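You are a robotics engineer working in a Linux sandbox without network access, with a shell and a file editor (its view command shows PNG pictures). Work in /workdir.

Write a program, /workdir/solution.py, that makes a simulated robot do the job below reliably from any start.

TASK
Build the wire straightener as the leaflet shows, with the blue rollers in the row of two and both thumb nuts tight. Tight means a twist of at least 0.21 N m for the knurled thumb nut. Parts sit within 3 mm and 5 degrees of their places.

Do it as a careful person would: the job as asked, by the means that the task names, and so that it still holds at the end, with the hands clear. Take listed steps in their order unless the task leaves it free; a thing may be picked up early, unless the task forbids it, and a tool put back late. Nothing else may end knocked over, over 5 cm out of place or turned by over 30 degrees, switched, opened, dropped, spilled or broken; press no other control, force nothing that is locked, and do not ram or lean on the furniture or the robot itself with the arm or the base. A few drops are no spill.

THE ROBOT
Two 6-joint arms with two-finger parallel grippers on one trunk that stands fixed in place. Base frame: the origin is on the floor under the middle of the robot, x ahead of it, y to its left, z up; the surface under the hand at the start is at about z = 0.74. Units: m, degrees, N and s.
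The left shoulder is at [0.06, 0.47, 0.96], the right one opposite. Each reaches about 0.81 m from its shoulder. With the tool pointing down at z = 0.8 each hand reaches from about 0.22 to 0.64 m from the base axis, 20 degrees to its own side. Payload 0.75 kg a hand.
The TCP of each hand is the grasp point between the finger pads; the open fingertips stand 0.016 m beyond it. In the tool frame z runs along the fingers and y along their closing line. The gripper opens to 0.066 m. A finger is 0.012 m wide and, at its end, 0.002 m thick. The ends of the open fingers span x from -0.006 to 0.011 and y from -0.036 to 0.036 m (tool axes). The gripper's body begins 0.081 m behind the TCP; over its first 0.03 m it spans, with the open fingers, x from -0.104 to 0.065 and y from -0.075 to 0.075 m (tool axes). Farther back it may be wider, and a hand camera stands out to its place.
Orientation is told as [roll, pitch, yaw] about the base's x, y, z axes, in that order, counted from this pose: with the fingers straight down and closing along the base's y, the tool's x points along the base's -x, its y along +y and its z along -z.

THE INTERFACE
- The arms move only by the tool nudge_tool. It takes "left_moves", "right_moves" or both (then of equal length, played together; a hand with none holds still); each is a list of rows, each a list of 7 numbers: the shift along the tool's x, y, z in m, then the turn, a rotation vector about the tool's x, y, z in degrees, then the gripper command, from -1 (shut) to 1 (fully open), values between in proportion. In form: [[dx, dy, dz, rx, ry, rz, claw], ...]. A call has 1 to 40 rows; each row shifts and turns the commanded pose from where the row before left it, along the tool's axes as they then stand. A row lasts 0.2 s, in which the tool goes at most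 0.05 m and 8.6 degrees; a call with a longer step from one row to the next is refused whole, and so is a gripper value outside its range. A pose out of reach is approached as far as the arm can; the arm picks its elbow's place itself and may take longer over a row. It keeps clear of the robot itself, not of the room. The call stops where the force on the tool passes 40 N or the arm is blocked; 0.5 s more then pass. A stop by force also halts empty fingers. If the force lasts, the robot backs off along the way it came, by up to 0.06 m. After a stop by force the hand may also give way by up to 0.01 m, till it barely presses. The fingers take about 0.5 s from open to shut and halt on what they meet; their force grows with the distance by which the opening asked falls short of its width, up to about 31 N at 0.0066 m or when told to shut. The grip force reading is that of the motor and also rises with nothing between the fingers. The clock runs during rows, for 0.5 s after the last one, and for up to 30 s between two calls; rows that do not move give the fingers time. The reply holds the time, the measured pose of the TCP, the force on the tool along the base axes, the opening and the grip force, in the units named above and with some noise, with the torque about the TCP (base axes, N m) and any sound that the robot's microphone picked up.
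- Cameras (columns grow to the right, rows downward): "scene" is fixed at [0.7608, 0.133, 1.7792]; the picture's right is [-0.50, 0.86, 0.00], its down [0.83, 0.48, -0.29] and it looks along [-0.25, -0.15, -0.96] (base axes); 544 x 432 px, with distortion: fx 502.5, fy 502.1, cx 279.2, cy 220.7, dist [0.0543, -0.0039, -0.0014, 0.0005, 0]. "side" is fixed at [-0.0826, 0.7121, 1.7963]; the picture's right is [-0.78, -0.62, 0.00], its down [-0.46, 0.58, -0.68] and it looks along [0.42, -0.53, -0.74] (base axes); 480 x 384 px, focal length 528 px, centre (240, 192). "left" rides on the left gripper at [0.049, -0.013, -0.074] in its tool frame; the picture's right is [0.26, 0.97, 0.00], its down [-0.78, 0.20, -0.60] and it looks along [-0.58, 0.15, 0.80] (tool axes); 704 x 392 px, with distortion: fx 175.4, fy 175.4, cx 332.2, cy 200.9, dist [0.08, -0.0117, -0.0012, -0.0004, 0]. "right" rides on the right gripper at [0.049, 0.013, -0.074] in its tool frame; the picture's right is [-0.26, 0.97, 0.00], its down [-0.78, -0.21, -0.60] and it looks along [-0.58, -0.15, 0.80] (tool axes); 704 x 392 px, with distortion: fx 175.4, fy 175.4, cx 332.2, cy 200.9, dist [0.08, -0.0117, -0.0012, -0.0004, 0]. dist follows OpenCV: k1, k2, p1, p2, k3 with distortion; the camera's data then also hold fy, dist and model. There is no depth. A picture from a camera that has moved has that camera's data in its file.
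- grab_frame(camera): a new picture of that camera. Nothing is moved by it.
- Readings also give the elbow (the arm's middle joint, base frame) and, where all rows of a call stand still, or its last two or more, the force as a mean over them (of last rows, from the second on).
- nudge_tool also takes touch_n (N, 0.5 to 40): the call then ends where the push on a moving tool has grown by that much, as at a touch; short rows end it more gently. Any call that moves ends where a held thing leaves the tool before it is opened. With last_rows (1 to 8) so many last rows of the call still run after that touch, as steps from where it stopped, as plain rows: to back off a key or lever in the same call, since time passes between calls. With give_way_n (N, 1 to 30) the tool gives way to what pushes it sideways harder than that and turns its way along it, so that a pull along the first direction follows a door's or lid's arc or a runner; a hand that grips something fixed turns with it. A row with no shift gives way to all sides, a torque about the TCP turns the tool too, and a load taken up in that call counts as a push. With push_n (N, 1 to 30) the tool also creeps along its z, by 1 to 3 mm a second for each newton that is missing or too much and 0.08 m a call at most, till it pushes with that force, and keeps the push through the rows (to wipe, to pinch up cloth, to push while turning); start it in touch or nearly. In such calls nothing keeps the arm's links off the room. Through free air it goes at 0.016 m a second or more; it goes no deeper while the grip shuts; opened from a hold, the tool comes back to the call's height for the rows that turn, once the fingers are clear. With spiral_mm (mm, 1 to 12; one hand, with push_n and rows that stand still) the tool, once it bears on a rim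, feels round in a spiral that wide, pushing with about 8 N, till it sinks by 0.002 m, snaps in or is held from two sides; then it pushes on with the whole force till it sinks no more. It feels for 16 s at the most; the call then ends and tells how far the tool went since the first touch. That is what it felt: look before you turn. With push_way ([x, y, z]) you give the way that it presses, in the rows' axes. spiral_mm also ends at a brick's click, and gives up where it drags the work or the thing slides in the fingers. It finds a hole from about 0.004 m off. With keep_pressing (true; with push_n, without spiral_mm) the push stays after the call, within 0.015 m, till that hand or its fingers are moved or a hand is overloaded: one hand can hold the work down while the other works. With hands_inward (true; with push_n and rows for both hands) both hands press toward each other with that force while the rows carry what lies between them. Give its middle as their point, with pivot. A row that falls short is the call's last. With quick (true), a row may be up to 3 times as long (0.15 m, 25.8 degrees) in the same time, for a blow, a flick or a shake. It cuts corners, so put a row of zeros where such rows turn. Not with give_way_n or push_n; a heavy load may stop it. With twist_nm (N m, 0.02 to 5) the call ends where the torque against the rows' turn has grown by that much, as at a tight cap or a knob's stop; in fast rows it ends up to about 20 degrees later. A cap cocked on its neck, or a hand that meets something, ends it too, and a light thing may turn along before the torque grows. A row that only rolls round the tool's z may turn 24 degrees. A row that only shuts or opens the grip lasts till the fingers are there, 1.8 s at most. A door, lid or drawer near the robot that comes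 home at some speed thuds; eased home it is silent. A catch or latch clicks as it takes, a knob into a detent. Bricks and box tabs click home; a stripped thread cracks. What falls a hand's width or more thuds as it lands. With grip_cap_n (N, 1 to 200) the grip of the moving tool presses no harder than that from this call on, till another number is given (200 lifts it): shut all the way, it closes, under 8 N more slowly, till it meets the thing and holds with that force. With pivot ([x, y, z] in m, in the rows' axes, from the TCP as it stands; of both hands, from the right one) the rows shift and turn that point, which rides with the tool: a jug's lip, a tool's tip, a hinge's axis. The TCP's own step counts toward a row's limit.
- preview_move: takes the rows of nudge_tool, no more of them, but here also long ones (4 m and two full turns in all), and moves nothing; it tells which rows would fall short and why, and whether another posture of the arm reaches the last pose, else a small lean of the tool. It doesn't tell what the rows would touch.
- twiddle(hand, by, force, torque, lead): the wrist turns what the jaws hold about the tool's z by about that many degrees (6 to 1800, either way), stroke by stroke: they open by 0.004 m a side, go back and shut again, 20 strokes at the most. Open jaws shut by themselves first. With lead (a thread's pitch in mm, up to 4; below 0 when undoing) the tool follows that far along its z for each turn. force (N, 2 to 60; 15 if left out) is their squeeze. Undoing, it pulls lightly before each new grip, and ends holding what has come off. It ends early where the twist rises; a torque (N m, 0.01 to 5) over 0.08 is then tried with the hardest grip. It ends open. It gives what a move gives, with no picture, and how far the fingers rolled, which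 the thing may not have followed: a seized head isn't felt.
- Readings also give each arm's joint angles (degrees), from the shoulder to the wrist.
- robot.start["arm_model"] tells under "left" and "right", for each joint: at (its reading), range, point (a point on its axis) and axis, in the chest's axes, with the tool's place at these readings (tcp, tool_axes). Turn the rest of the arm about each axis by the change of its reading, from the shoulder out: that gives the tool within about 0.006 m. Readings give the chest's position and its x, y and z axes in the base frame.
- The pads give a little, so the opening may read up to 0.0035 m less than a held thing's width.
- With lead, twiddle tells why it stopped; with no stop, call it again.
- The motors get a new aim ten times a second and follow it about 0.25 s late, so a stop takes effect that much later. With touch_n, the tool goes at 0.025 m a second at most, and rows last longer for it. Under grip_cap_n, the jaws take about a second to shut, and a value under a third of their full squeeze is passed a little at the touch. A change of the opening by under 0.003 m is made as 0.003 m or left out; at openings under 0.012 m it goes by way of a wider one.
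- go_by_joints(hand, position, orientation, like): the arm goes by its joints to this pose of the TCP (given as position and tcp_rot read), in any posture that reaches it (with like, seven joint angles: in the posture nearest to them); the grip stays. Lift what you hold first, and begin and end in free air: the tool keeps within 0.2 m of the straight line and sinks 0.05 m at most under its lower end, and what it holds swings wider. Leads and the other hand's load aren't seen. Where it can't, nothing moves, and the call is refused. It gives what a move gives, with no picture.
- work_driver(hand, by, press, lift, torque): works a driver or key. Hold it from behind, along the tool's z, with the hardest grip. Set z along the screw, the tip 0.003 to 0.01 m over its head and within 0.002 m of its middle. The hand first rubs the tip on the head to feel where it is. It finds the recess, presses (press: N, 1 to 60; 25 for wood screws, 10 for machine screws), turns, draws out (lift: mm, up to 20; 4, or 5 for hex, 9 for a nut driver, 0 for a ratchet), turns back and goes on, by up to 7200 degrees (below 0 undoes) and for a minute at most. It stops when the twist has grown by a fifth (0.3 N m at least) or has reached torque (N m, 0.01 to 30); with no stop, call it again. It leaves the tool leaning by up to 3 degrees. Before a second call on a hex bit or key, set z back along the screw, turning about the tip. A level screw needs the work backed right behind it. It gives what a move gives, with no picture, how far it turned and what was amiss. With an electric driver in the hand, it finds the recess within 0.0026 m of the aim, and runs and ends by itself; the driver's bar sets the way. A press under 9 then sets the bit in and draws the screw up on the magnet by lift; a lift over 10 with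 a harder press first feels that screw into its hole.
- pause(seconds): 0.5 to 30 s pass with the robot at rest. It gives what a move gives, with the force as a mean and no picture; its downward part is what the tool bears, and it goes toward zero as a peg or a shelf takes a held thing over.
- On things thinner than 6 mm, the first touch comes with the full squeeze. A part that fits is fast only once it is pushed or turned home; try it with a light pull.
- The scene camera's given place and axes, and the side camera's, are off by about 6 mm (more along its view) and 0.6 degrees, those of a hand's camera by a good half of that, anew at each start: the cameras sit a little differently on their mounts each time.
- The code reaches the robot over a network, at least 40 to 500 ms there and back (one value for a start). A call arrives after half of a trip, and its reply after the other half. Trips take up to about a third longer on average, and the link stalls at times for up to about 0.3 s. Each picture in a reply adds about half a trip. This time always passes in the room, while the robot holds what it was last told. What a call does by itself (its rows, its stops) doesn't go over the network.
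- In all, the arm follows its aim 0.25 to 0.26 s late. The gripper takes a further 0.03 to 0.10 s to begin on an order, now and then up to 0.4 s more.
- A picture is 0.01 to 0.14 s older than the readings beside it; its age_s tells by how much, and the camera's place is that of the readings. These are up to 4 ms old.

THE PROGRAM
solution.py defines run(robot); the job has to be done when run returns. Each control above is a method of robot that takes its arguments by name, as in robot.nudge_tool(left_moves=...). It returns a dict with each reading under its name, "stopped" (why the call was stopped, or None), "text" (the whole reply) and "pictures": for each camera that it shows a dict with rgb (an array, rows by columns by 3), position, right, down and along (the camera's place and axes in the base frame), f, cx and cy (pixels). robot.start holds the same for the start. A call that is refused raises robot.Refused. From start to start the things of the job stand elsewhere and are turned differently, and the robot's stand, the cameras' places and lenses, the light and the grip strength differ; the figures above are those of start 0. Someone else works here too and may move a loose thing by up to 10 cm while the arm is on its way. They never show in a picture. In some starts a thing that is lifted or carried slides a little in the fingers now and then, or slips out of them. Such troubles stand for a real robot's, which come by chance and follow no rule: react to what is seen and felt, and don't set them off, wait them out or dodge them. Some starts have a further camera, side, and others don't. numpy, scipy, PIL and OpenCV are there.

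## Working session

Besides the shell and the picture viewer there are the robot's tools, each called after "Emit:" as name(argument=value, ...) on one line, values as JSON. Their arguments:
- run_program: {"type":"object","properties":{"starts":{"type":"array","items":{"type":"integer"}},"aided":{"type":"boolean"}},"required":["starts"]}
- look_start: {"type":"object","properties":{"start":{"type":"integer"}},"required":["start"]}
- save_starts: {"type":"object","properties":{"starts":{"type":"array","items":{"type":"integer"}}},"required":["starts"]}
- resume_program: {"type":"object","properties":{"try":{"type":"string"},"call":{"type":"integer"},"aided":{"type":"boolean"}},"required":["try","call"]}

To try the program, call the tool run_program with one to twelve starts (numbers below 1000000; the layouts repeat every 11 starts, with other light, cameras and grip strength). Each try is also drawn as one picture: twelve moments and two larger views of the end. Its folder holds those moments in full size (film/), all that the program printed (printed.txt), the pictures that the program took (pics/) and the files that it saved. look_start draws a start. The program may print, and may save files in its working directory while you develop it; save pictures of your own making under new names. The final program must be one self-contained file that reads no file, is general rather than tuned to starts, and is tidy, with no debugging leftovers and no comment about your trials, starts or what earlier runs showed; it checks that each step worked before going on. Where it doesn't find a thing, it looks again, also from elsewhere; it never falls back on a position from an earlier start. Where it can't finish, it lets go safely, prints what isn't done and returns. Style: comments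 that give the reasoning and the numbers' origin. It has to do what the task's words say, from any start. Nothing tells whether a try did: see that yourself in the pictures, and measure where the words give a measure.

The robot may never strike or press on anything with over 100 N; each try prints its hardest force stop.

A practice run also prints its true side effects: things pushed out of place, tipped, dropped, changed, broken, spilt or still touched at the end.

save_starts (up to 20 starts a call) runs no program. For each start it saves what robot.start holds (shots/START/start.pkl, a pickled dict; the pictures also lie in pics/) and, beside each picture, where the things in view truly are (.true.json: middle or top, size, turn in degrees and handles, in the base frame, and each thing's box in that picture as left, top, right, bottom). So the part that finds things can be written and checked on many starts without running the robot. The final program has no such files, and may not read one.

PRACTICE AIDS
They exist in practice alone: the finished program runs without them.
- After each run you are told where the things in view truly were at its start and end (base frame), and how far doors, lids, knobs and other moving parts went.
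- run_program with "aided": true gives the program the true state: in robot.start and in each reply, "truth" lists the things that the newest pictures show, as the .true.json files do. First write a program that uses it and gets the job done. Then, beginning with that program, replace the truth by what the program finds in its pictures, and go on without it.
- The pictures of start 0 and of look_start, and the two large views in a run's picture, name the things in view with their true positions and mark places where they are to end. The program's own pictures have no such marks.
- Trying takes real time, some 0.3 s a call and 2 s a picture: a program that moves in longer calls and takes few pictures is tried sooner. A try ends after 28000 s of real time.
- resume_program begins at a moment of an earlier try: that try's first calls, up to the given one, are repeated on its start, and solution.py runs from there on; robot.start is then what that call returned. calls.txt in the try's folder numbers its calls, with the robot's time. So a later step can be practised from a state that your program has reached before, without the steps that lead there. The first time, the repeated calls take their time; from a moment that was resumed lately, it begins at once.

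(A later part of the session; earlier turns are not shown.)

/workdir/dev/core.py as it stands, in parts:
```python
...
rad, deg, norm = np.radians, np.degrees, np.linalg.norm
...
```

View /workdir/v/m.png

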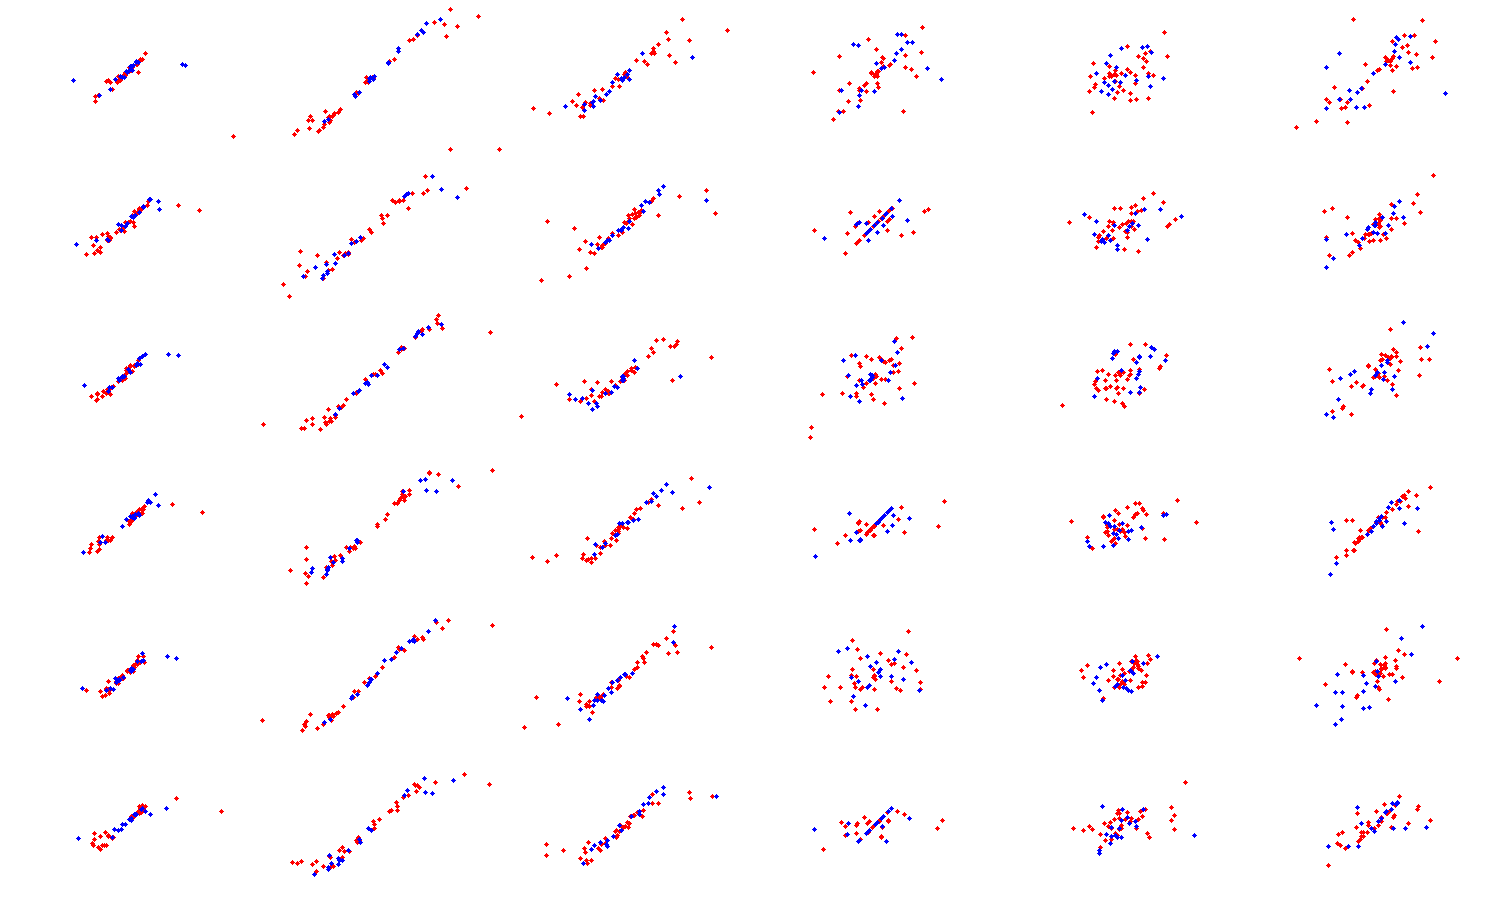

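```bash
cd /workdir/dev; cat > t11.py <<'EOF'
from core import *
import pickle
np.set_printoptions(suppress=True,linewidth=200,precision=2)
for s,side in ((2,'left'),(1,'right')):
    D=pickle.load(open(f'../runs/008_start{s}/id.pkl','rb'))
    c=deg(np.array([d[side][0] for d in D]));q=deg(np.array([d[side][1] for d in D]))
    for k in list(range(27,31))+list(range(47,52)): print(k,'dc',c[k]-c[k-1],'dq',q[k]-q[k-1],'e',q[k]-c[k])
    A=np.c_[c[1:]-c[:-1],(q-c)[:-1],np.ones(60)]
    for j in (3,4,5):
        x=np.linalg.lstsq(A,(q-c)[1:,j],rcond=None)[0];print(j,x,((q-c)[1:,j]-A@x).std())
EOF
python3 t11.py
```

```text
27 dc [ 0.09 -0.05  0.06 -0.13  0.09 -0.08] dq [ 0.02 -0.01 -0.03 -0.08  0.04  0.18] e [ 0.02  0.79  0.24 -0.39  0.2   0.42]
28 dc [-0.1   0.54 -0.17  0.66 -0.26 -0.14] dq [-0.01 -0.03  0.03  0.55 -0.4  -0.18] e [ 0.11  0.22  0.44 -0.5   0.07  0.37]
29 dc [ 0.1   0.05 -0.19  0.02 -0.2   0.07] dq [-0.03  0.02 -0.31  0.44  0.09 -0.22] e [-0.02  0.19  0.33 -0.07  0.36  0.08]
30 dc [0. 0. 0. 0. 0. 0.] dq [ 0.04 -0.02  0.02 -0.09 -0.1   0.21] e [ 0.02  0.17  0.34 -0.16  0.27  0.29]
47 dc [-0.07 -0.23  0.11 -0.08  0.15 -0.08] dq [ 0.09 -0.05  0.11 -0.3  -0.27  0.14] e [-0.01  0.75 -0.27 -0.74 -0.05  0.77]
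48 dc [-0.13 -0.36  0.02 -0.12  0.13 -0.17] dq [ 0.01 -0.09 -0.07  0.    0.46  0.  ] e [ 0.13  1.01 -0.37 -0.63  0.28  0.94]
49 dc [ 0.26  0.82 -0.37  0.22 -0.35  0.76] dq [-0.04 -0.02  0.01  0.87 -0.2  -0.39] e [-0.17  0.17  0.02  0.03  0.44 -0.21]
50 dc [0. 0. 0. 0. 0. 0.] dq [ 0.01 -0.    0.01 -0.01 -0.11  0.01] e [-0.16  0.17  0.03  0.02  0.33 -0.19]
51 dc [-0.17  0.19  0.12  0.05  0.08  0.03] dq [-0.01 -0.02  0.03 -0.05 -0.01 -0.15] e [-0.   -0.03 -0.07 -0.09  0.24 -0.38]
3 [-0.27  0.02 -0.07 -0.06  0.07 -0.08  0.25  0.12  0.    0.4   0.17  0.16 -0.29] 0.2090863638078198
4 [ 0.1   0.01 -0.01 -0.01 -0.23  0.03  0.02 -0.02 -0.02 -0.15  0.23  0.01  0.08] 0.13594807338630435
5 [ 0.31 -0.07  0.06 -0.14 -0.06 -0.21 -0.15 -0.04 -0.   -0.05 -0.08  0.37  0.16] 0.20983713074693972
27 dc [-0.11  0.3   0.05 -0.01  0.17 -0.14] dq [-0.01 -0.   -0.   -0.   -0.1  -0.01] e [ 0.25 -0.23 -0.11  0.15 -0.13 -0.04]
28 dc [ 0.62 -1.5   0.39 -0.85 -0.65  0.24] dq [ 0.19 -0.65 -0.06 -0.93 -0.38  0.4 ] e [-0.18  0.62 -0.55  0.07  0.14  0.11]
29 dc [ 0.08  0.12  0.08 -0.15 -0.11  0.03] dq [ 0.08 -0.07  0.14 -0.13 -0.06  0.07] e [-0.17  0.43 -0.5   0.09  0.18  0.16]
30 dc [0. 0. 0. 0. 0. 0.] dq [-0.01 -0.    0.    0.    0.1  -0.01] e [-0.18  0.42 -0.5   0.09  0.28  0.15]
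47 dc [ 0.06  0.06  0.09  0.14 -0.14 -0.12] dq [-0.   -0.01  0.02 -0.   -0.11 -0.  ] e [ 0.1  -0.63  0.31  0.13 -0.22  0.39]
48 dc [-0.04 -0.02 -0.2  -0.05 -0.12 -0.08] dq [-0.    0.04 -0.03 -0.   -0.   -0.4 ] e [ 0.15 -0.57  0.48  0.18 -0.1   0.07]
49 dc [-0.21 -0.39  0.44 -0.19  0.42 -0.08] dq [-0.02  0.01 -0.01 -0.13  0.2  -0.13] e [ 0.34 -0.17  0.02  0.23 -0.32  0.02]
50 dc [0. 0. 0. 0. 0. 0.] dq [ 0.01  0.02 -0.01  0.   -0.01  0.01] e [ 0.35 -0.15  0.01  0.23 -0.33  0.03]
51 dc [-0.13  0.14 -0.35 -0.11 -0.03 -0.04] dq [-0.21  0.03 -0.04 -0.    0.32 -0.  ] e [ 0.28 -0.26  0.31  0.34  0.01  0.07]
3 [-0.11  0.08 -0.   -0.26  0.    0.    0.08 -0.04 -0.02  0.38  0.06 -0.04  0.05] 0.09708401409362373
4 [ 0.07 -0.08 -0.06  0.   -0.14 -0.05  0.01  0.03 -0.04  0.11  0.4   0.06 -0.04] 0.13828935001865816
5 [ 0.21 -0.09  0.03 -0.01 -0.09 -0.73 -0.06  0.09 -0.    0.17 -0.2   0.72 -0.01] 0.12482625960261678
```

```bash
cd /workdir && ls -la . dev runs && cat dev/core.py
```

```text
.:
total 40
drwxr-xr-x  8 agent agent 4096 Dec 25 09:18 .
drwxr-xr-x 22 root  root  4096 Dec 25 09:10 ..
drwxr-xr-x  3 agent agent 4096 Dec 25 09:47 dev
-rw-r--r--  1 agent agent  733 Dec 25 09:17 mont.py
drwxr-xr-x  2 agent agent 4096 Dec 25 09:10 pics
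drwxr-xr-x 11 agent agent 4096 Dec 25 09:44 runs
drwxr-xr-x 13 agent agent 4096 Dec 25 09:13 shots
-rw-r--r--  1 agent agent 1090 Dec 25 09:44 solution.py
drwxr-xr-x  3 agent agent 4096 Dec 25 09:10 start0
drwxr-xr-x  2 agent agent 4096 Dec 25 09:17 v

dev:
total 36512
drwxr-xr-x 3 agent agent     4096 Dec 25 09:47 .
drwxr-xr-x 8 agent agent     4096 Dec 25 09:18 ..
drwxr-xr-x 2 agent agent     4096 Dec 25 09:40 __pycache__
-rw-r--r-- 1 agent agent     5160 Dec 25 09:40 arm.py
-rw-r--r-- 1 agent agent 37268586 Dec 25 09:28 cal0.pkl
-rw-r--r-- 1 agent agent    28545 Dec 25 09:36 cal_s0.pkl
-rw-r--r-- 1 agent agent    11826 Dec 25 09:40 core.py
-rw-r--r-- 1 agent agent     2202 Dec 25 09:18 kin.py
-rw-r--r-- 1 agent agent     1672 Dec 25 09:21 mo.py
-rw-r--r-- 1 agent agent      795 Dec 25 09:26 t1.py
-rw-r--r-- 1 agent agent     1051 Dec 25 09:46 t10.py
-rw-r--r-- 1 agent agent      551 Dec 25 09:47 t11.py
-rw-r--r-- 1 agent agent     1772 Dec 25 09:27 t2.py
-rw-r--r-- 1 agent agent     2031 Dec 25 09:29 t3.py
-rw-r--r-- 1 agent agent     1324 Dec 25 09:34 t4.py
-rw-r--r-- 1 agent agent      536 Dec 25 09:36 t5.py
-rw-r--r-- 1 agent agent     1742 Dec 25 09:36 t6.py
-rw-r--r-- 1 agent agent     1030 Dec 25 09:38 t7.py
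-rw-r--r-- 1 agent agent     1673 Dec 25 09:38 t8.py
-rw-r--r-- 1 agent agent      467 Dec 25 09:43 t9.py
-rw-r--r-- 1 agent agent     3699 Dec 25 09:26 vis.py

runs:
total 44
drwxr-xr-x 11 agent agent 4096 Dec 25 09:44 .
drwxr-xr-x  8 agent agent 4096 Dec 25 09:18 ..
drwxr-xr-x  3 agent agent 4096 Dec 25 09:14 002_start10
drwxr-xr-x  4 agent agent 4096 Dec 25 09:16 003_start0
drwxr-xr-x  4 agent agent 4096 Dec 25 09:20 004_start0
drwxr-xr-x  4 agent agent 4096 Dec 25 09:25 005_start0
drwxr-xr-x  4 agent agent 4096 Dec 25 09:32 006_start0
drwxr-xr-x  4 agent agent 4096 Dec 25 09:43 007_start0
drwxr-xr-x  4 agent agent 4096 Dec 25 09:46 008_start0
drwxr-xr-x  4 agent agent 4096 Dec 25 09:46 008_start1
drwxr-xr-x  4 agent agent 4096 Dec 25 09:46 008_start2
import numpy as np
import cv2
from scipy.spatial.transform import Rotation

EX, EY, EZ = np.eye(3)
rad, deg, norm = np.radians, np.degrees, np.linalg.norm

# ---------------------------------------------------------------- geometry
def rx(a):
    c, s = np.cos(a), np.sin(a)
    return np.array([[1, 0, 0], [0, c, -s], [0, s, c]])
def ry(a):
    c, s = np.cos(a), np.sin(a)
    return np.array([[c, 0, s], [0, 1, 0], [-s, 0, c]])
def rz(a):
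    c, s = np.cos(a), np.sin(a)
    return np.array([[c, -s, 0], [s, c, 0], [0, 0, 1]])
def turn(vector):
    return cv2.Rodrigues(np.asarray(vector, float))[0]
def turn_of(R):
    return Rotation.from_matrix(R).as_rotvec()
def unit(v):
    return v / (norm(v, axis=-1, keepdims=True) + 1e-12)
def wrap(a):
    return (a + np.pi) % (2 * np.pi) - np.pi
def heading(a):
    return np.array([np.cos(a), np.sin(a), 0.0])

TOOL_DOWN = np.diag([-1.0, 1.0, -1.0])
SIGN = {'left': -1, 'right': 1}
SHOULDER = {side: np.array([0.06, -0.47 * s, 0.96]) for side, s in SIGN.items()}
UPPER_ARM, FOREARM, HAND = np.array([0.05955, 0, 0.3]), 0.3, 0.1998

def chain(side, q):
    s, shoulder = SIGN[side], SHOULDER[side]
    R1 = rz(s * q[0])
    R2 = R1 @ ry(q[1])
    R3 = R2 @ ry(q[2])
    R4 = R3 @ rz(s * q[3])
    R5 = R4 @ ry(q[4])
    R6 = R5 @ rz(s * q[5])
    elbow = shoulder + R2 @ UPPER_ARM
    wrist = elbow + R3[:, 2] * FOREARM
    points = np.array([shoulder, shoulder, elbow, elbow, wrist, wrist])
    axes = np.array([EZ * s, R1[:, 1], R2[:, 1], R3[:, 2] * s, R4[:, 1], R5[:, 2] * s])
    return wrist + R6[:, 2] * HAND, R6, points, axes

def joints_for(side, p, R):
    s, w = SIGN[side], p - R[:, 2] * HAND - SHOULDER[side]
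    upper, crook = norm(UPPER_ARM), np.arctan2(UPPER_ARM[0], UPPER_ARM[2])
    cosine = (w @ w - upper ** 2 - FOREARM ** 2) / (2 * upper * FOREARM)
    bend = np.arccos(np.clip(cosine, -1, 1))
    waist = np.arctan2(w[1], w[0])
    lift = np.arctan2(np.hypot(w[0], w[1]), w[2]) - np.arctan2(FOREARM * np.sin(bend), upper + FOREARM * np.cos(bend))
    M = (rz(waist) @ ry(lift + bend)).T @ R
    return np.array([s * waist, lift - crook, bend + crook, s * np.arctan2(M[1, 2], M[0, 2]),
                     np.arccos(np.clip(M[2, 2], -1, 1)), s * np.arctan2(M[2, 1], -M[2, 0])])

def read_pose(reply, side):
    R = Rotation.from_euler('xyz', reply[side + '_tcp_rot'], degrees=True).as_matrix() @ TOOL_DOWN
    return np.array(reply[side + '_position'], float), R

# ---------------------------------------------------------------- cameras
class View:
    def __init__(self, picture, p=None, R=None):
        self.picture, self.rgb = picture, picture['rgb']
        if p is None:
            U, _, V = np.linalg.svd(np.array([picture[k] for k in ('right', 'down', 'along')], float).T)
            p, R = np.array(picture['position'], float), U @ V
        self.p, self.R = p, R
        self.f = np.array([picture['f'], picture.get('fy', picture['f'])], float)
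        self.c = np.array([picture['cx'], picture['cy']], float)
        self.lens = np.array(picture.get('dist', np.zeros(5)), float)
    def placed(self, p, R):
        other = object.__new__(View)
        other.__dict__.update(self.__dict__, p=p, R=R)
        return other
    def nudged(self, x):
        return self.placed(self.p + x[:3], turn(x[3:6]) @ self.R)
    def distort(self, x):
        k1, k2, p1, p2, k3 = self.lens
        a, b = x[..., 0], x[..., 1]
        r = np.minimum(a * a + b * b, 5.5)
        g = 1 + r * (k1 + r * (k2 + r * k3))
        return np.stack([a * g + 2 * p1 * a * b + p2 * (r + 2 * a * a), b * g + p1 * (r + 2 * b * b) + 2 * p2 * a * b], -1)
    def pixel(self, X):
        x = (np.asarray(X) - self.p) @ self.R
        return self.distort(x[..., :2] / np.maximum(x[..., 2:], 1e-3)) * self.f + self.c
    def ray(self, u):
        seen = (np.asarray(u, float) - self.c) / self.f
        x = seen.copy()
        for _ in range(20):
            x += 0.8 * (seen - self.distort(x))
        return unit(np.concatenate([x, np.ones_like(x[..., :1])], -1) @ self.R.T)
    def at_height(self, u, z):
        d = self.ray(u)
        return self.p + d * ((z - self.p[2]) / d[..., 2:])
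    def edges(self, X, tangent, outward):
        u = self.pixel(X)
        t = self.pixel(X + tangent * 1e-4) - u
        n = unit(np.stack([t[:, 1], -t[:, 0]], 1))
        return u, n * np.sign(((self.pixel(X + outward * 1e-4) - u) * n).sum(1))[:, None]

def sample(image, u, mode=cv2.INTER_LINEAR):
    u = np.asarray(u, np.float32)
    if u.ndim == 2:
        return sample(image, u[None], mode)[0]
    return cv2.remap(image, u[..., 0], u[..., 1], mode, borderMode=cv2.BORDER_CONSTANT)

# ---------------------------------------------------------------- calibration
NPAR = 28
MOUNT = {'left': (np.array([.04859, -.01267, -.07382]), turn(rad([-31.18, -23.91, 72.37]))),
         'right': (np.array([.04839, .01263, -.07328]), turn(rad([-25.72, -33.26, 100.74])))}
def gravity_torques(side, q):
    p, R, points, axes = chain(side, q)
    masses = [(1, points[1:3].mean(0), .8), (2, points[3:5].mean(0), .7), (5, points[4] + R @ [-.01, 0, .09], .8)]
    return np.array([sum(np.cross(c - points[j], -9.8 * m * EZ) @ axes[j] for last, c, m in masses if last >= j) for j in range(6)])

class Calibration:
    """state: per arm 6 joint zeros, 4 sags, 6 root, 6 mount, 6 gain; then base x, y, yaw"""
    def __init__(self):
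        arm = [.01, .012, .012, .04, .04, .04] + [.0015, .003, .01, .01] + [.005] * 3 + [.008, .008, .002] + [.003] * 3 + [.005] * 3 + [.004] * 6
        self.x = np.zeros(2 * NPAR + 3)
        self.P = np.diag(np.r_[arm, arm, .02, .02, .1] ** 2)
    def part(self, side):
        k = NPAR * (side == 'right')
        return slice(k, k + NPAR)
    def tool(self, side, q, about=None):
        y = self.x[self.part(side)]
        load, mid = gravity_torques(side, q), q - [.7, .7, 1.2, 0, 1, 0]
        true = q + y[:6] + y[22:28] * mid
        true[1:5] += y[6:10] * load[1:5]
        p, R, points, axes = chain(side, true)
        root = turn(y[13:16])
        p, R = root @ (p - SHOULDER[side]) + SHOULDER[side] + y[10:13], root @ R
        if about is None:
            return p, R
        o = p + R @ about
        Jq = np.c_[np.cross(axes, o - points), axes].T
        Jr = np.r_[np.eye(6)[:3], np.c_[np.cross(np.eye(3), o - SHOULDER[side]), np.eye(3)]].T
        J = np.zeros((6, len(self.x)))
        J[:, self.part(side)] = np.c_[Jq, (Jq * load)[:, 1:5], Jr, np.kron(np.eye(2), R), Jq * mid]
        return p, R, J
    def mount(self, side):
        y = self.x[self.part(side)]
        return MOUNT[side][0] + y[16:19], turn(y[19:22]) @ MOUNT[side][1]
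    def joints(self, side, p, R):
        goal_p, goal_R = p, R
        for _ in range(4):
            q = joints_for(side, goal_p, goal_R)
            got_p, got_R = self.tool(side, q)
            read_p, read_R = chain(side, q)[:2]
            goal_p, goal_R = read_p + p - got_p, R @ got_R.T @ read_R
        return joints_for(side, goal_p, goal_R)
    def picture_joints(self, side, picture):
        given = View(picture)
        R = given.R @ MOUNT[side][1].T
        return joints_for(side, given.p - R @ MOUNT[side][0], R)
    def view(self, side, picture):
        q = self.picture_joints(side, picture)
        offset, axes = self.mount(side)
        p, R, J = self.tool(side, q, offset)
        view = View(picture, p + R @ offset, R @ axes)
        view.J, view.side, view.q, view.tool = J, side, q, (p, R)
        return view
    def update(self, J, prior, x, posterior):
        K = self.P @ J.T @ np.linalg.inv(prior)
        self.x += K @ x
        self.P -= K @ (prior - posterior) @ K.T
        self.P = (self.P + self.P.T) / 2
    def base(self):
        return np.r_[self.x[-3:-1], BASE_TOP], rz(self.x[-1])
    def set_base(self, pose, spread):
        self.x[-3:] = pose
        self.P[-3:], self.P[:, -3:] = 0, 0
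        self.P[-3:, -3:] = np.diag(np.square(spread))

BASE_TOP = 0.757
HOLES = np.array([(-.056, .015), (0, .015), (.056, .015), (-.028, -.015), (.028, -.015)])

def fit_edges(image, model, x, weight, spans, centre=None, clear=None, floor=4.0):
    x = np.array(x, float)
    centre = x.copy() if centre is None else centre
    h, w = image.shape
    for span in spans:
        u, n = model(x)
        t = np.arange(-span - 1, span + 1.01, 0.5)
        line = u[:, None] + t[None, :, None] * n[:, None]
        profile = sample(image, line)
        g, t, i = profile[:, :-2] - profile[:, 2:], t[1:-1], np.arange(len(u))
        k = np.argmax(g * np.exp(-0.5 * (t / span) ** 2), 1).clip(1, len(t) - 2)
        for _ in range(2):
            k = (k + (g[i, k + 1] > g[i, k]) - 1 * (g[i, k - 1] > g[i, k])).clip(1, len(t) - 2)
        a, b, c = g[i, k - 1], g[i, k], g[i, k + 1]
        ends = line[:, [0, -1]]
        seen = (ends.min((1, 2)) > 1) & (ends[..., 0].max(1) < w - 2) & (ends[..., 1].max(1) < h - 2)
        if clear is not None:
            seen &= clear(x, u)
        good = seen & (b > floor) & (b >= a) & (b >= c)
        d = np.where(good, t[k] + 0.25 * (a - c) / np.minimum(a - 2 * b + c, -1e-6), 0)
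        J = np.stack([((model(x + e)[0] - u) * n).sum(1) / 1e-5 for e in np.eye(len(x)) * 1e-5], 1)
        step, strength = np.zeros(len(x)), good * np.minimum(b / (4 * floor), 1) / 0.5 ** 2
        for scale in np.geomspace(span, max(span / 4, 0.5), 5):
            wt = strength / (1 + ((d - J @ step) / scale) ** 2) ** 2
            H = J.T @ (J * wt[:, None]) + weight
            step = np.linalg.solve(H, J.T @ (wt * d) - weight @ (x - centre))
        x = x + step
    return x, H, good & (abs(d - J @ step) < 0.8), seen

def rectangle_edges(a, b, z=0.0, step=0.004):
    rows = [((t, s * b, z), EX, s * EY) for s in (-1, 1) for t in np.arange(step / 2 - a, a, step)]
    rows += [((s * a, t, z), EY, s * EX) for s in (-1, 1) for t in np.arange(step / 2 - b, b, step)]
    return np.array(rows, float).transpose(1, 0, 2)
def circle_edges(x, y, z, r, sign, count=16):
    e = np.array([heading(a) for a in np.arange(count) * 2 * np.pi / count])
    return np.array([e * r + [x, y, z], np.cross(EZ, e), e * sign])
BASE_EDGES = np.concatenate([rectangle_edges(.108, .038)] + [circle_edges(x, y, 0, .0054, -1) for x, y in HOLES], 1)

def metal_image(rgb):
    f = rgb.astype(np.float32)
    return cv2.GaussianBlur(f[..., 0] + f[..., 2] - f[..., 1], (0, 0), 0.7)

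WOBBLE = np.diag([.0003 ** 2] * 3 + [.0015 ** 2] * 3)
def track_base(cal, view, edges=BASE_EDGES, clear=None, update=True):
    origin, axes = cal.base()
    X, T, N = edges[0] @ axes.T + origin, edges[1] @ axes.T, edges[2] @ axes.T
    J = view.J.copy()
    J[:2, -3:-1] = -np.eye(2)
    J[:, -1] = -np.r_[np.cross(EZ, view.p - origin), EZ]
    prior = J @ cal.P @ J.T + WOBBLE
    weight, image = np.linalg.inv(prior), metal_image(view.rgb)
    model = lambda x: view.nudged(x).edges(X, T, N)
    draws = np.random.default_rng(0).multivariate_normal(np.zeros(6), prior * 1.5, 1200)
    spread = np.median([np.median(norm(view.nudged(x).pixel(X) - view.pixel(X), axis=1)) for x in draws[:15]])
    starts = [np.zeros(6)]
    if spread > 2.5:
        soft = cv2.GaussianBlur(np.sqrt(np.maximum(image, 0) + 10), (0, 0), 2)
        slope = np.dstack([cv2.Sobel(soft, -1, 1, 0), cv2.Sobel(soft, -1, 0, 1)])
        normal = model(np.zeros(6))[1]
        score = [np.clip((sample(slope, view.nudged(x).pixel(X)) * normal).sum(1), -2, 2).sum() for x in draws]
        starts = draws[np.argsort(score)[:6]]
    spans = [8, 6, 4, 3, 2, 2] if spread > 2.5 else [4, 3, 2, 2]
    fits = [fit_edges(image, model, x, weight, spans, np.zeros(6), clear) for x in starts]
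    x, H, hit, seen = max(fits, key=lambda f: f[2].sum() - f[0] @ weight @ f[0] / 2)
    if update and hit.sum() > 40:
        cal.update(J, prior, x, np.linalg.inv(H))
    return view.nudged(x), x, hit, seen, x @ weight @ x
```

```bash
cd /workdir && cat dev/arm.py && cat mont.py && cat solution.py
```

```text
from core import *
import pickle,time
np.set_printoptions(suppress=True,linewidth=200,precision=2)
LAG = rad([0, .45, -.4, 0, .45, 0])
BAND = rad([.28, .75, .55, .3, .2, .25])
def tool_axes(azimuth, lean, roll=0.0):
    return rz(azimuth) @ ry(-lean) @ TOOL_DOWN @ rz(roll)
def bearing(side, p):
    return np.arctan2(p[1] - SHOULDER[side][1], p[0] - SHOULDER[side][0])
def sound(q):
    return q[2] > rad(30) and rad(14) < q[4] < rad(120) and abs(q[3]) < rad(160) and abs(q[5]) < rad(165) and q[1] < rad(68)
LOG=[]
class Arm:
    def __init__(self, robot, side, cal):
        self.robot, self.side, self.cal = robot, side, cal
        self.take(robot.start)
        self.aim, self.slack, self.claw = self.q - LAG*0, np.zeros(6), self.gap / .033 - 1
    def take(self, reply):
        self.reply = reply
        self.q = joints_for(self.side, *read_pose(reply, self.side))
        self.gap = reply[self.side + '_finger_gap']
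        self.force = np.array(reply[self.side + '_wrist_force'])
    def pose(self):
        return self.cal.tool(self.side, self.q)
    def play(self, path, free=True, still=0, **options):
        rows, last, (p0, R0), slack = [], self.q, chain(self.side, self.aim)[:2], self.slack
        todo = list(path)
        for k, q in enumerate(path):
            ahead = path[min(k + 2, len(path) - 1)] - (path[k - 2] if k > 1 else self.q)
            slack = BAND * np.clip(ahead / rad(.1), -1, 1)
            aim = q - LAG + slack
            p, R = chain(self.side, aim)[:2]
            shift, twist = R0.T @ (p - p0), turn_of(R0.T @ R)
            n = int(max(norm(shift) / .049, norm(twist) / rad(8.5))) + 1
            for i in range(n):
                rows.append(list(turn(twist * i / n).T @ shift / n) + list(deg(twist) / n) + [self.claw])
            p0, R0 = p, R
        rows += [[0] * 6 + [self.claw]] * still
        t=time.time()
        for k in range(0, len(rows), 40):
            self.take(self.robot.nudge_tool(**{self.side + '_moves': rows[k:k + 40]}, **options))
            if self.reply['stopped']: break
        LOG.append(dict(kind='play',side=self.side,start=last,goal=path[-1],aim=aim,slack=slack,q=self.q,n=len(rows),text=self.reply['text'],real=time.time()-t))
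        self.aim, self.slack = aim, slack
        if self.reply['stopped'] or 'out of reach' in self.reply['text']:
            print('  !!', self.reply['stopped'], [l for l in self.reply['text'].split('\n') if 'reach' in l])
            self.aim, self.slack = self.q.copy(), np.zeros(6)
        elif free:
            self.aim = self.q - LAG + slack
    def fractions(self, n):
        t = np.arange(1, n + 2) / (n + 1)
        return np.r_[np.arange(1, n) / n, 1 - .3 / n, 1] if n > 2 else np.arange(1, n + 1) / n
    def swing(self, q, **k):
        poses = [chain(self.side, self.q + (q - self.q) * t)[:2] for t in np.linspace(0, 1, 9)]
        n = int(8 * max(max(norm(a[0] - b[0]) / .042, norm(turn_of(a[1].T @ b[1])) / rad(7.5)) for a, b in zip(poses, poses[1:]))) + 1
        self.play([self.q + (q - self.q) * t for t in self.fractions(n)], **k)
    def line(self, p, R=None, step=.02, start=None, **k):
        p0, R0 = start or self.pose()
        R = R0 if R is None else R
        twist = turn_of(R @ R0.T)
        n = int(max(norm(p - p0) / step, norm(twist) / rad(6))) + 1
        self.play([self.cal.joints(self.side, p0 + (p - p0) * t, turn(twist * t) @ R0) for t in self.fractions(n)], **k)
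    def settle(self, p, R, tol=.0004, tries=4, say=False):
        for _ in range(tries):
            e = self.pose()[0] - p
            if say: print('   settle', e * 1e3, deg(turn_of(self.pose()[1] @ R.T)))
            if norm(e * [1, 1, .5]) < tol: break
            self.line(p, R, step=.004)
        e = self.pose()[0] - p
        if say: print('   end   ', e * 1e3, deg(turn_of(self.pose()[1] @ R.T)))
    def grip(self, gap, rows=1, **k):
        self.claw = float(np.clip(gap / .033 - 1, -1, 1))
        self.take(self.robot.nudge_tool(**{self.side + '_moves': [[0] * 6 + [self.claw]] * rows}, **k))
    def look(self, tag=''):
        r = self.robot.grab_frame(camera=self.side)
        LOG.append(dict(kind='pic',side=self.side,pic=r['pictures'][self.side],gap=self.gap,tag=tag,truth=r.get('truth'),calx=self.cal.x.copy(),q=self.q))
        return self.cal.view(self.side, r['pictures'][self.side])
def truth(r,name): return [t for t in r['truth'] if name in t['name']]
def calib_poses(side, B, yaw, n, rng, mount):
    out=[]
    while len(out)<n*6:
        p=np.array([rng.uniform(.3,.55),-SIGN[side]*rng.uniform(-.05,.22),rng.uniform(.87,.95)])
        R=tool_axes(bearing(side,p)+rad(rng.uniform(-50,50)),rad(rng.uniform(-10,35)),rad(rng.uniform(-70,70)))@rx(rad(rng.uniform(-20,20)))
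        q=joints_for(side,p,R)
        if not sound(q) or q[4]<rad(25) or norm(p-B)>.24: continue
        x=(B+np.outer([-.1,0,.1],heading(yaw))-p-R@mount[0])@R@mount[1]
        if (x[:,2]>0).all() and (abs(x[:,0]/x[:,2])<1.5).all() and (x[:,1]/x[:,2]>-1).all() and (x[:,1]/x[:,2]<-.33).all(): out.append(q)
    S=[out[0]]
    while len(S)<n: S.append(max(out,key=lambda q:min(norm(q-s) for s in S)))
    return sorted(S,key=lambda q:q[5])
import sys,cv2,numpy as np
def mont(files,out,cols=2,s=1.0):
    ims=[cv2.imread(f) if isinstance(f,str) else f for f in files]
    if s!=1: ims=[cv2.resize(i,None,fx=s,fy=s,interpolation=cv2.INTER_CUBIC if s>1 else cv2.INTER_AREA) for i in ims]
    h=max(i.shape[0] for i in ims);w=max(i.shape[1] for i in ims)
    rows=-(-len(ims)//cols)
    o=np.zeros((rows*h,cols*w,3),np.uint8)
    for k,i in enumerate(ims):
        o[k//cols*h:k//cols*h+i.shape[0],k%cols*w:k%cols*w+i.shape[1]]=i
        if isinstance(files[k],str): cv2.putText(o,files[k].split('/')[-1][:-4],(k%cols*w+3,k//cols*h+14),0,0.5,(0,255,255),1)
    cv2.imwrite(out,o)
if __name__=='__main__':
    mont(sys.argv[4:],sys.argv[1],int(sys.argv[2]),float(sys.argv[3]))
import sys
sys.path.insert(0,'/workdir/dev')
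from arm import *
def run(robot):
    rng=np.random.default_rng(0);out=[]
    sides=list(SIGN);cmd={s:read_pose(robot.start,s) for s in sides}
    def go(qs,n=1):
        mv={}
        for s in sides:
            p0,R0=cmd[s];p,R=chain(s,qs[s])[:2];sh=R0.T@(p-p0);tw=turn_of(R0.T@R)
            mv[s+'_moves']=[list(turn(tw*i/n).T@sh/n)+list(deg(tw)/n)+[1] for i in range(n)];cmd[s]=p,R
        r=robot.nudge_tool(**mv)
        out.append({s:(qs[s].copy(),joints_for(s,*read_pose(r,s)),n) for s in sides})
        if r['stopped']: print(r['stopped'])
    P={'left':np.array([.32,.06,.84]),'right':np.array([.30,-.2,.84])}
    q0={s:joints_for(s,P[s],tool_axes(bearing(s,P[s]),rad(20 if s=='left' else 0))) for s in sides}
    go(q0,20)
    for k in range(60):
        q={s:q0[s]+rad(np.array([.5,1.2,1,.5,.6,.5])*rng.uniform(-1,1,6)) for s in sides}
        if k%3: q={s:out[-1][s][0]+(q[s]-q0[s])*.35 for s in sides}
        if k%10==9: q={s:out[-1][s][0] for s in sides}
        go(q,1 if k<40 else 3)
    pickle.dump(out,open('id.pkl','wb'))
```

View /workdir/start0/pics/000_scene.png

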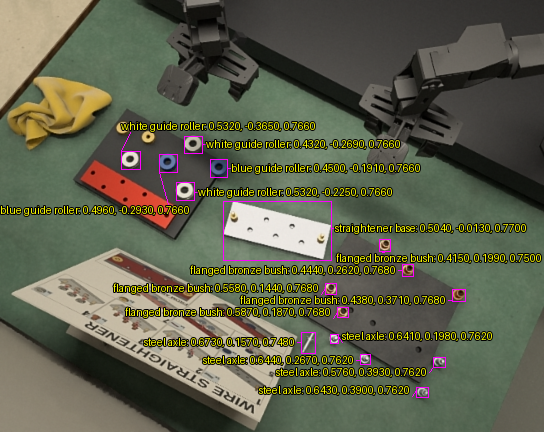

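```bash
cd /workdir && ls shots/0 shots/0/pics v && python3 mont.py v/all_a.png 2 1.5 shots/{0,1,2,3}/pics/000_scene.png && python3 mont.py v/all_b.png 2 1.5 shots/{4,5,6,7}/pics/000_scene.png && python3 mont.py v/all_c.png 2 1.5 shots/{8,9,10}/pics/000_scene.png; python3 - <<'E'
import json,glob
for s in range(11):
    seen={}
    for f in glob.glob(f'/workdir/shots/{s}/pics/*.true.json'):
        d=json.load(open(f))
        d=d if isinstance(d,list) else d.get('things',d)
        for t in d:
            c=t.get('centre') or t.get('middle')
            seen[(t['name'],tuple(round(x,3) for x in c))]=t
    print('start',s)
    out=[]
    for (n,c),t in sorted(seen.items()):
        n={'flanged bronze bush':'bush','steel axle':'axle','white guide roller':'W','blue guide roller':'B','straightener base':'BASE'}.get(n,n)
        tl=t.get('tilt',0)
        out.append(f"{n}({c[0]:.2f},{c[1]:.2f},{(c[2]-.74)*1e3:.0f}"+(f" t{tl:.0f}" if abs(tl)>3 else '')+(f" y{t['yaw']:.0f}" if n=='BASE' or abs(tl)>3 else '')+")")
    print('  ',' '.join(out))
E
```

```text
shots/0:
pics
start.pkl

shots/0/pics:
000_left.json
000_left.png
000_left.true.json
000_right.json
000_right.png
000_right.true.json
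000_scene.json
000_scene.png
000_scene.true.json
000_side.json
000_side.png
000_side.true.json

v:
all.png
leaf.png
m.png
scene0.png
scene1.png
scene10.png
scene2.png
scene3.png
scene4.png
scene5.png
scene6.png
scene7.png
scene8.png
scene9.png
start 0
   B(0.45,-0.19,26) B(0.50,-0.29,26) bush(0.41,0.20,10) bush(0.44,0.37,28) bush(0.44,0.26,28) bush(0.56,0.14,28) bush(0.59,0.19,28) axle(0.58,0.39,22) axle(0.64,0.20,22) axle(0.64,0.39,22) axle(0.64,0.27,22) axle(0.67,0.16,8 t99 y78) BASE(0.50,-0.01,30 y-74) W(0.43,-0.27,26) W(0.53,-0.36,26) W(0.53,-0.23,26)
start 1
   B(0.46,-0.20,26) B(0.53,-0.45,26) bush(0.42,0.37,10) bush(0.52,0.22,28) bush(0.56,0.19,28) bush(0.63,0.24,28) bush(0.63,0.35,28) axle(0.40,0.12,8 t99 y-126) axle(0.42,0.30,22) axle(0.56,0.39,22) axle(0.58,0.34,28) axle(0.67,0.30,8 t99 y-101) BASE(0.56,-0.01,30 y19) W(0.52,-0.26,26) W(0.53,-0.18,17 t39 y-175) W(0.54,-0.37,26)
start 2
   B(0.38,-0.10,8) B(0.53,-0.20,26) bush(0.36,0.38,9 t100 y-78) bush(0.42,0.31,28) bush(0.42,0.23,28) bush(0.52,0.16,9 t100 y-175) bush(0.61,0.18,9 t100 y-166) axle(0.46,0.49,22) axle(0.55,0.33,28) axle(0.56,0.23,28) axle(0.63,0.49,22) axle(0.64,0.39,22) BASE(0.56,0.01,30 y8) W(0.45,-0.14,26) W(0.47,-0.20,26) W(0.53,-0.27,26)
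start 3
   B(0.39,-0.21,8) B(0.53,-0.29,26) bush(0.40,0.12,10 t100 y103) bush(0.62,0.20,28) bush(0.62,0.10,10) bush(0.64,0.15,10) bush(0.64,0.39,9 t100 y-52) axle(0.42,0.39,22) axle(0.58,0.39,22) axle(0.59,0.07,8 t99 y8) axle(0.64,0.33,22) axle(0.64,0.27,22) BASE(0.55,-0.05,30 y168) W(0.46,-0.17,8) W(0.47,-0.29,26) W(0.53,-0.38,26)
start 4
   B(0.47,-0.16,26) B(0.54,-0.24,26) bush(0.46,0.21,28) bush(0.53,0.30,28) bush(0.54,0.44,10) bush(0.56,0.39,28) bush(0.66,0.27,10 t100 y-90) axle(0.42,0.43,22) axle(0.47,0.44,22) axle(0.60,0.47,8 t99 y146) axle(0.64,0.43,22) axle(0.65,0.19,11 t75 y75) BASE(0.48,0.08,30 y165) W(0.45,-0.04,8) W(0.47,-0.27,26) W(0.54,-0.41,26)
start 5
   B(0.57,-0.24,8) B(0.59,-0.36,26) bush(0.45,0.10,9 t100 y43) bush(0.49,0.35,9 t100 y6) bush(0.56,0.17,28) bush(0.61,0.24,28) bush(0.68,0.29,28) axle(0.44,0.22,8 t99 y52) axle(0.56,0.34,22) axle(0.57,0.03,8 t99 y149) axle(0.69,0.19,22) axle(0.71,0.36,8 t99 y-88) BASE(0.55,-0.06,30 y36) W(0.44,-0.36,8 t180 y117) W(0.49,-0.19,8) W(0.59,-0.43,26)
start 6
   B(0.42,-0.13,18 t47 y-55) B(0.53,-0.36,17 t39 y81) bush(0.39,0.31,9 t100 y153) bush(0.40,0.36,28) bush(0.41,0.41,28) bush(0.46,0.51,10) bush(0.56,0.39,28) axle(0.44,0.15,22) axle(0.52,0.48,28) axle(0.57,0.21,22) axle(0.62,0.21,22) axle(0.64,0.27,22) BASE(0.53,0.05,30 y79) W(0.43,-0.36,18 t40 y6) W(0.47,-0.20,26) W(0.53,-0.12,26)
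start 7
   B(0.39,-0.21,8) B(0.53,-0.29,26) bush(0.41,0.16,10) bush(0.46,0.13,28) bush(0.54,0.18,28) bush(0.56,0.25,28) bush(0.64,0.11,10) axle(0.39,0.26,8 t99 y-86) axle(0.42,0.20,22) axle(0.57,0.43,8 t99 y140) axle(0.64,0.23,22) axle(0.64,0.33,22) BASE(0.55,-0.07,30 y-91) W(0.44,-0.23,26) W(0.45,-0.31,26) W(0.53,-0.39,26)
start 8
   B(0.42,-0.24,18 t44 y116) B(0.53,-0.48,18 t90 y0) bush(0.40,0.29,9 t100 y-89) bush(0.46,0.09,10 t100 y-5) bush(0.55,0.20,28) bush(0.59,0.34,28) bush(0.59,0.14,28) axle(0.51,0.11,22) axle(0.55,0.42,8 t99 y144) axle(0.59,0.39,22) axle(0.64,0.14,22) axle(0.64,0.28,22) BASE(0.57,-0.05,30 y130) W(0.47,-0.30,26) W(0.53,-0.38,26) W(0.53,-0.23,26)
start 9
   B(0.40,-0.10,8) B(0.54,-0.35,18 t46 y1) bush(0.43,0.28,28) bush(0.43,0.42,28) bush(0.54,0.46,28) bush(0.55,0.35,28) bush(0.59,0.35,28) axle(0.42,0.48,22) axle(0.43,0.20,22) axle(0.64,0.18,8 t99 y-30) axle(0.64,0.49,22) axle(0.64,0.42,22) BASE(0.52,0.05,30 y56) W(0.47,-0.19,26) W(0.53,-0.12,26) W(0.54,-0.29,26)
start 10
   B(0.44,-0.15,8) B(0.54,-0.30,26) bush(0.43,0.34,28) bush(0.46,0.29,28) bush(0.48,0.22,28) bush(0.53,0.23,28) bush(0.64,0.40,9 t100 y-16) axle(0.54,0.40,22) axle(0.55,0.11,22) axle(0.57,0.35,28) axle(0.64,0.20,22) axle(0.67,0.28,8 t99 y-90) BASE(0.55,0.00,30 y0) W(0.46,-0.28,26) W(0.51,-0.17,8) W(0.53,-0.47,18 t90 y-178)
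```

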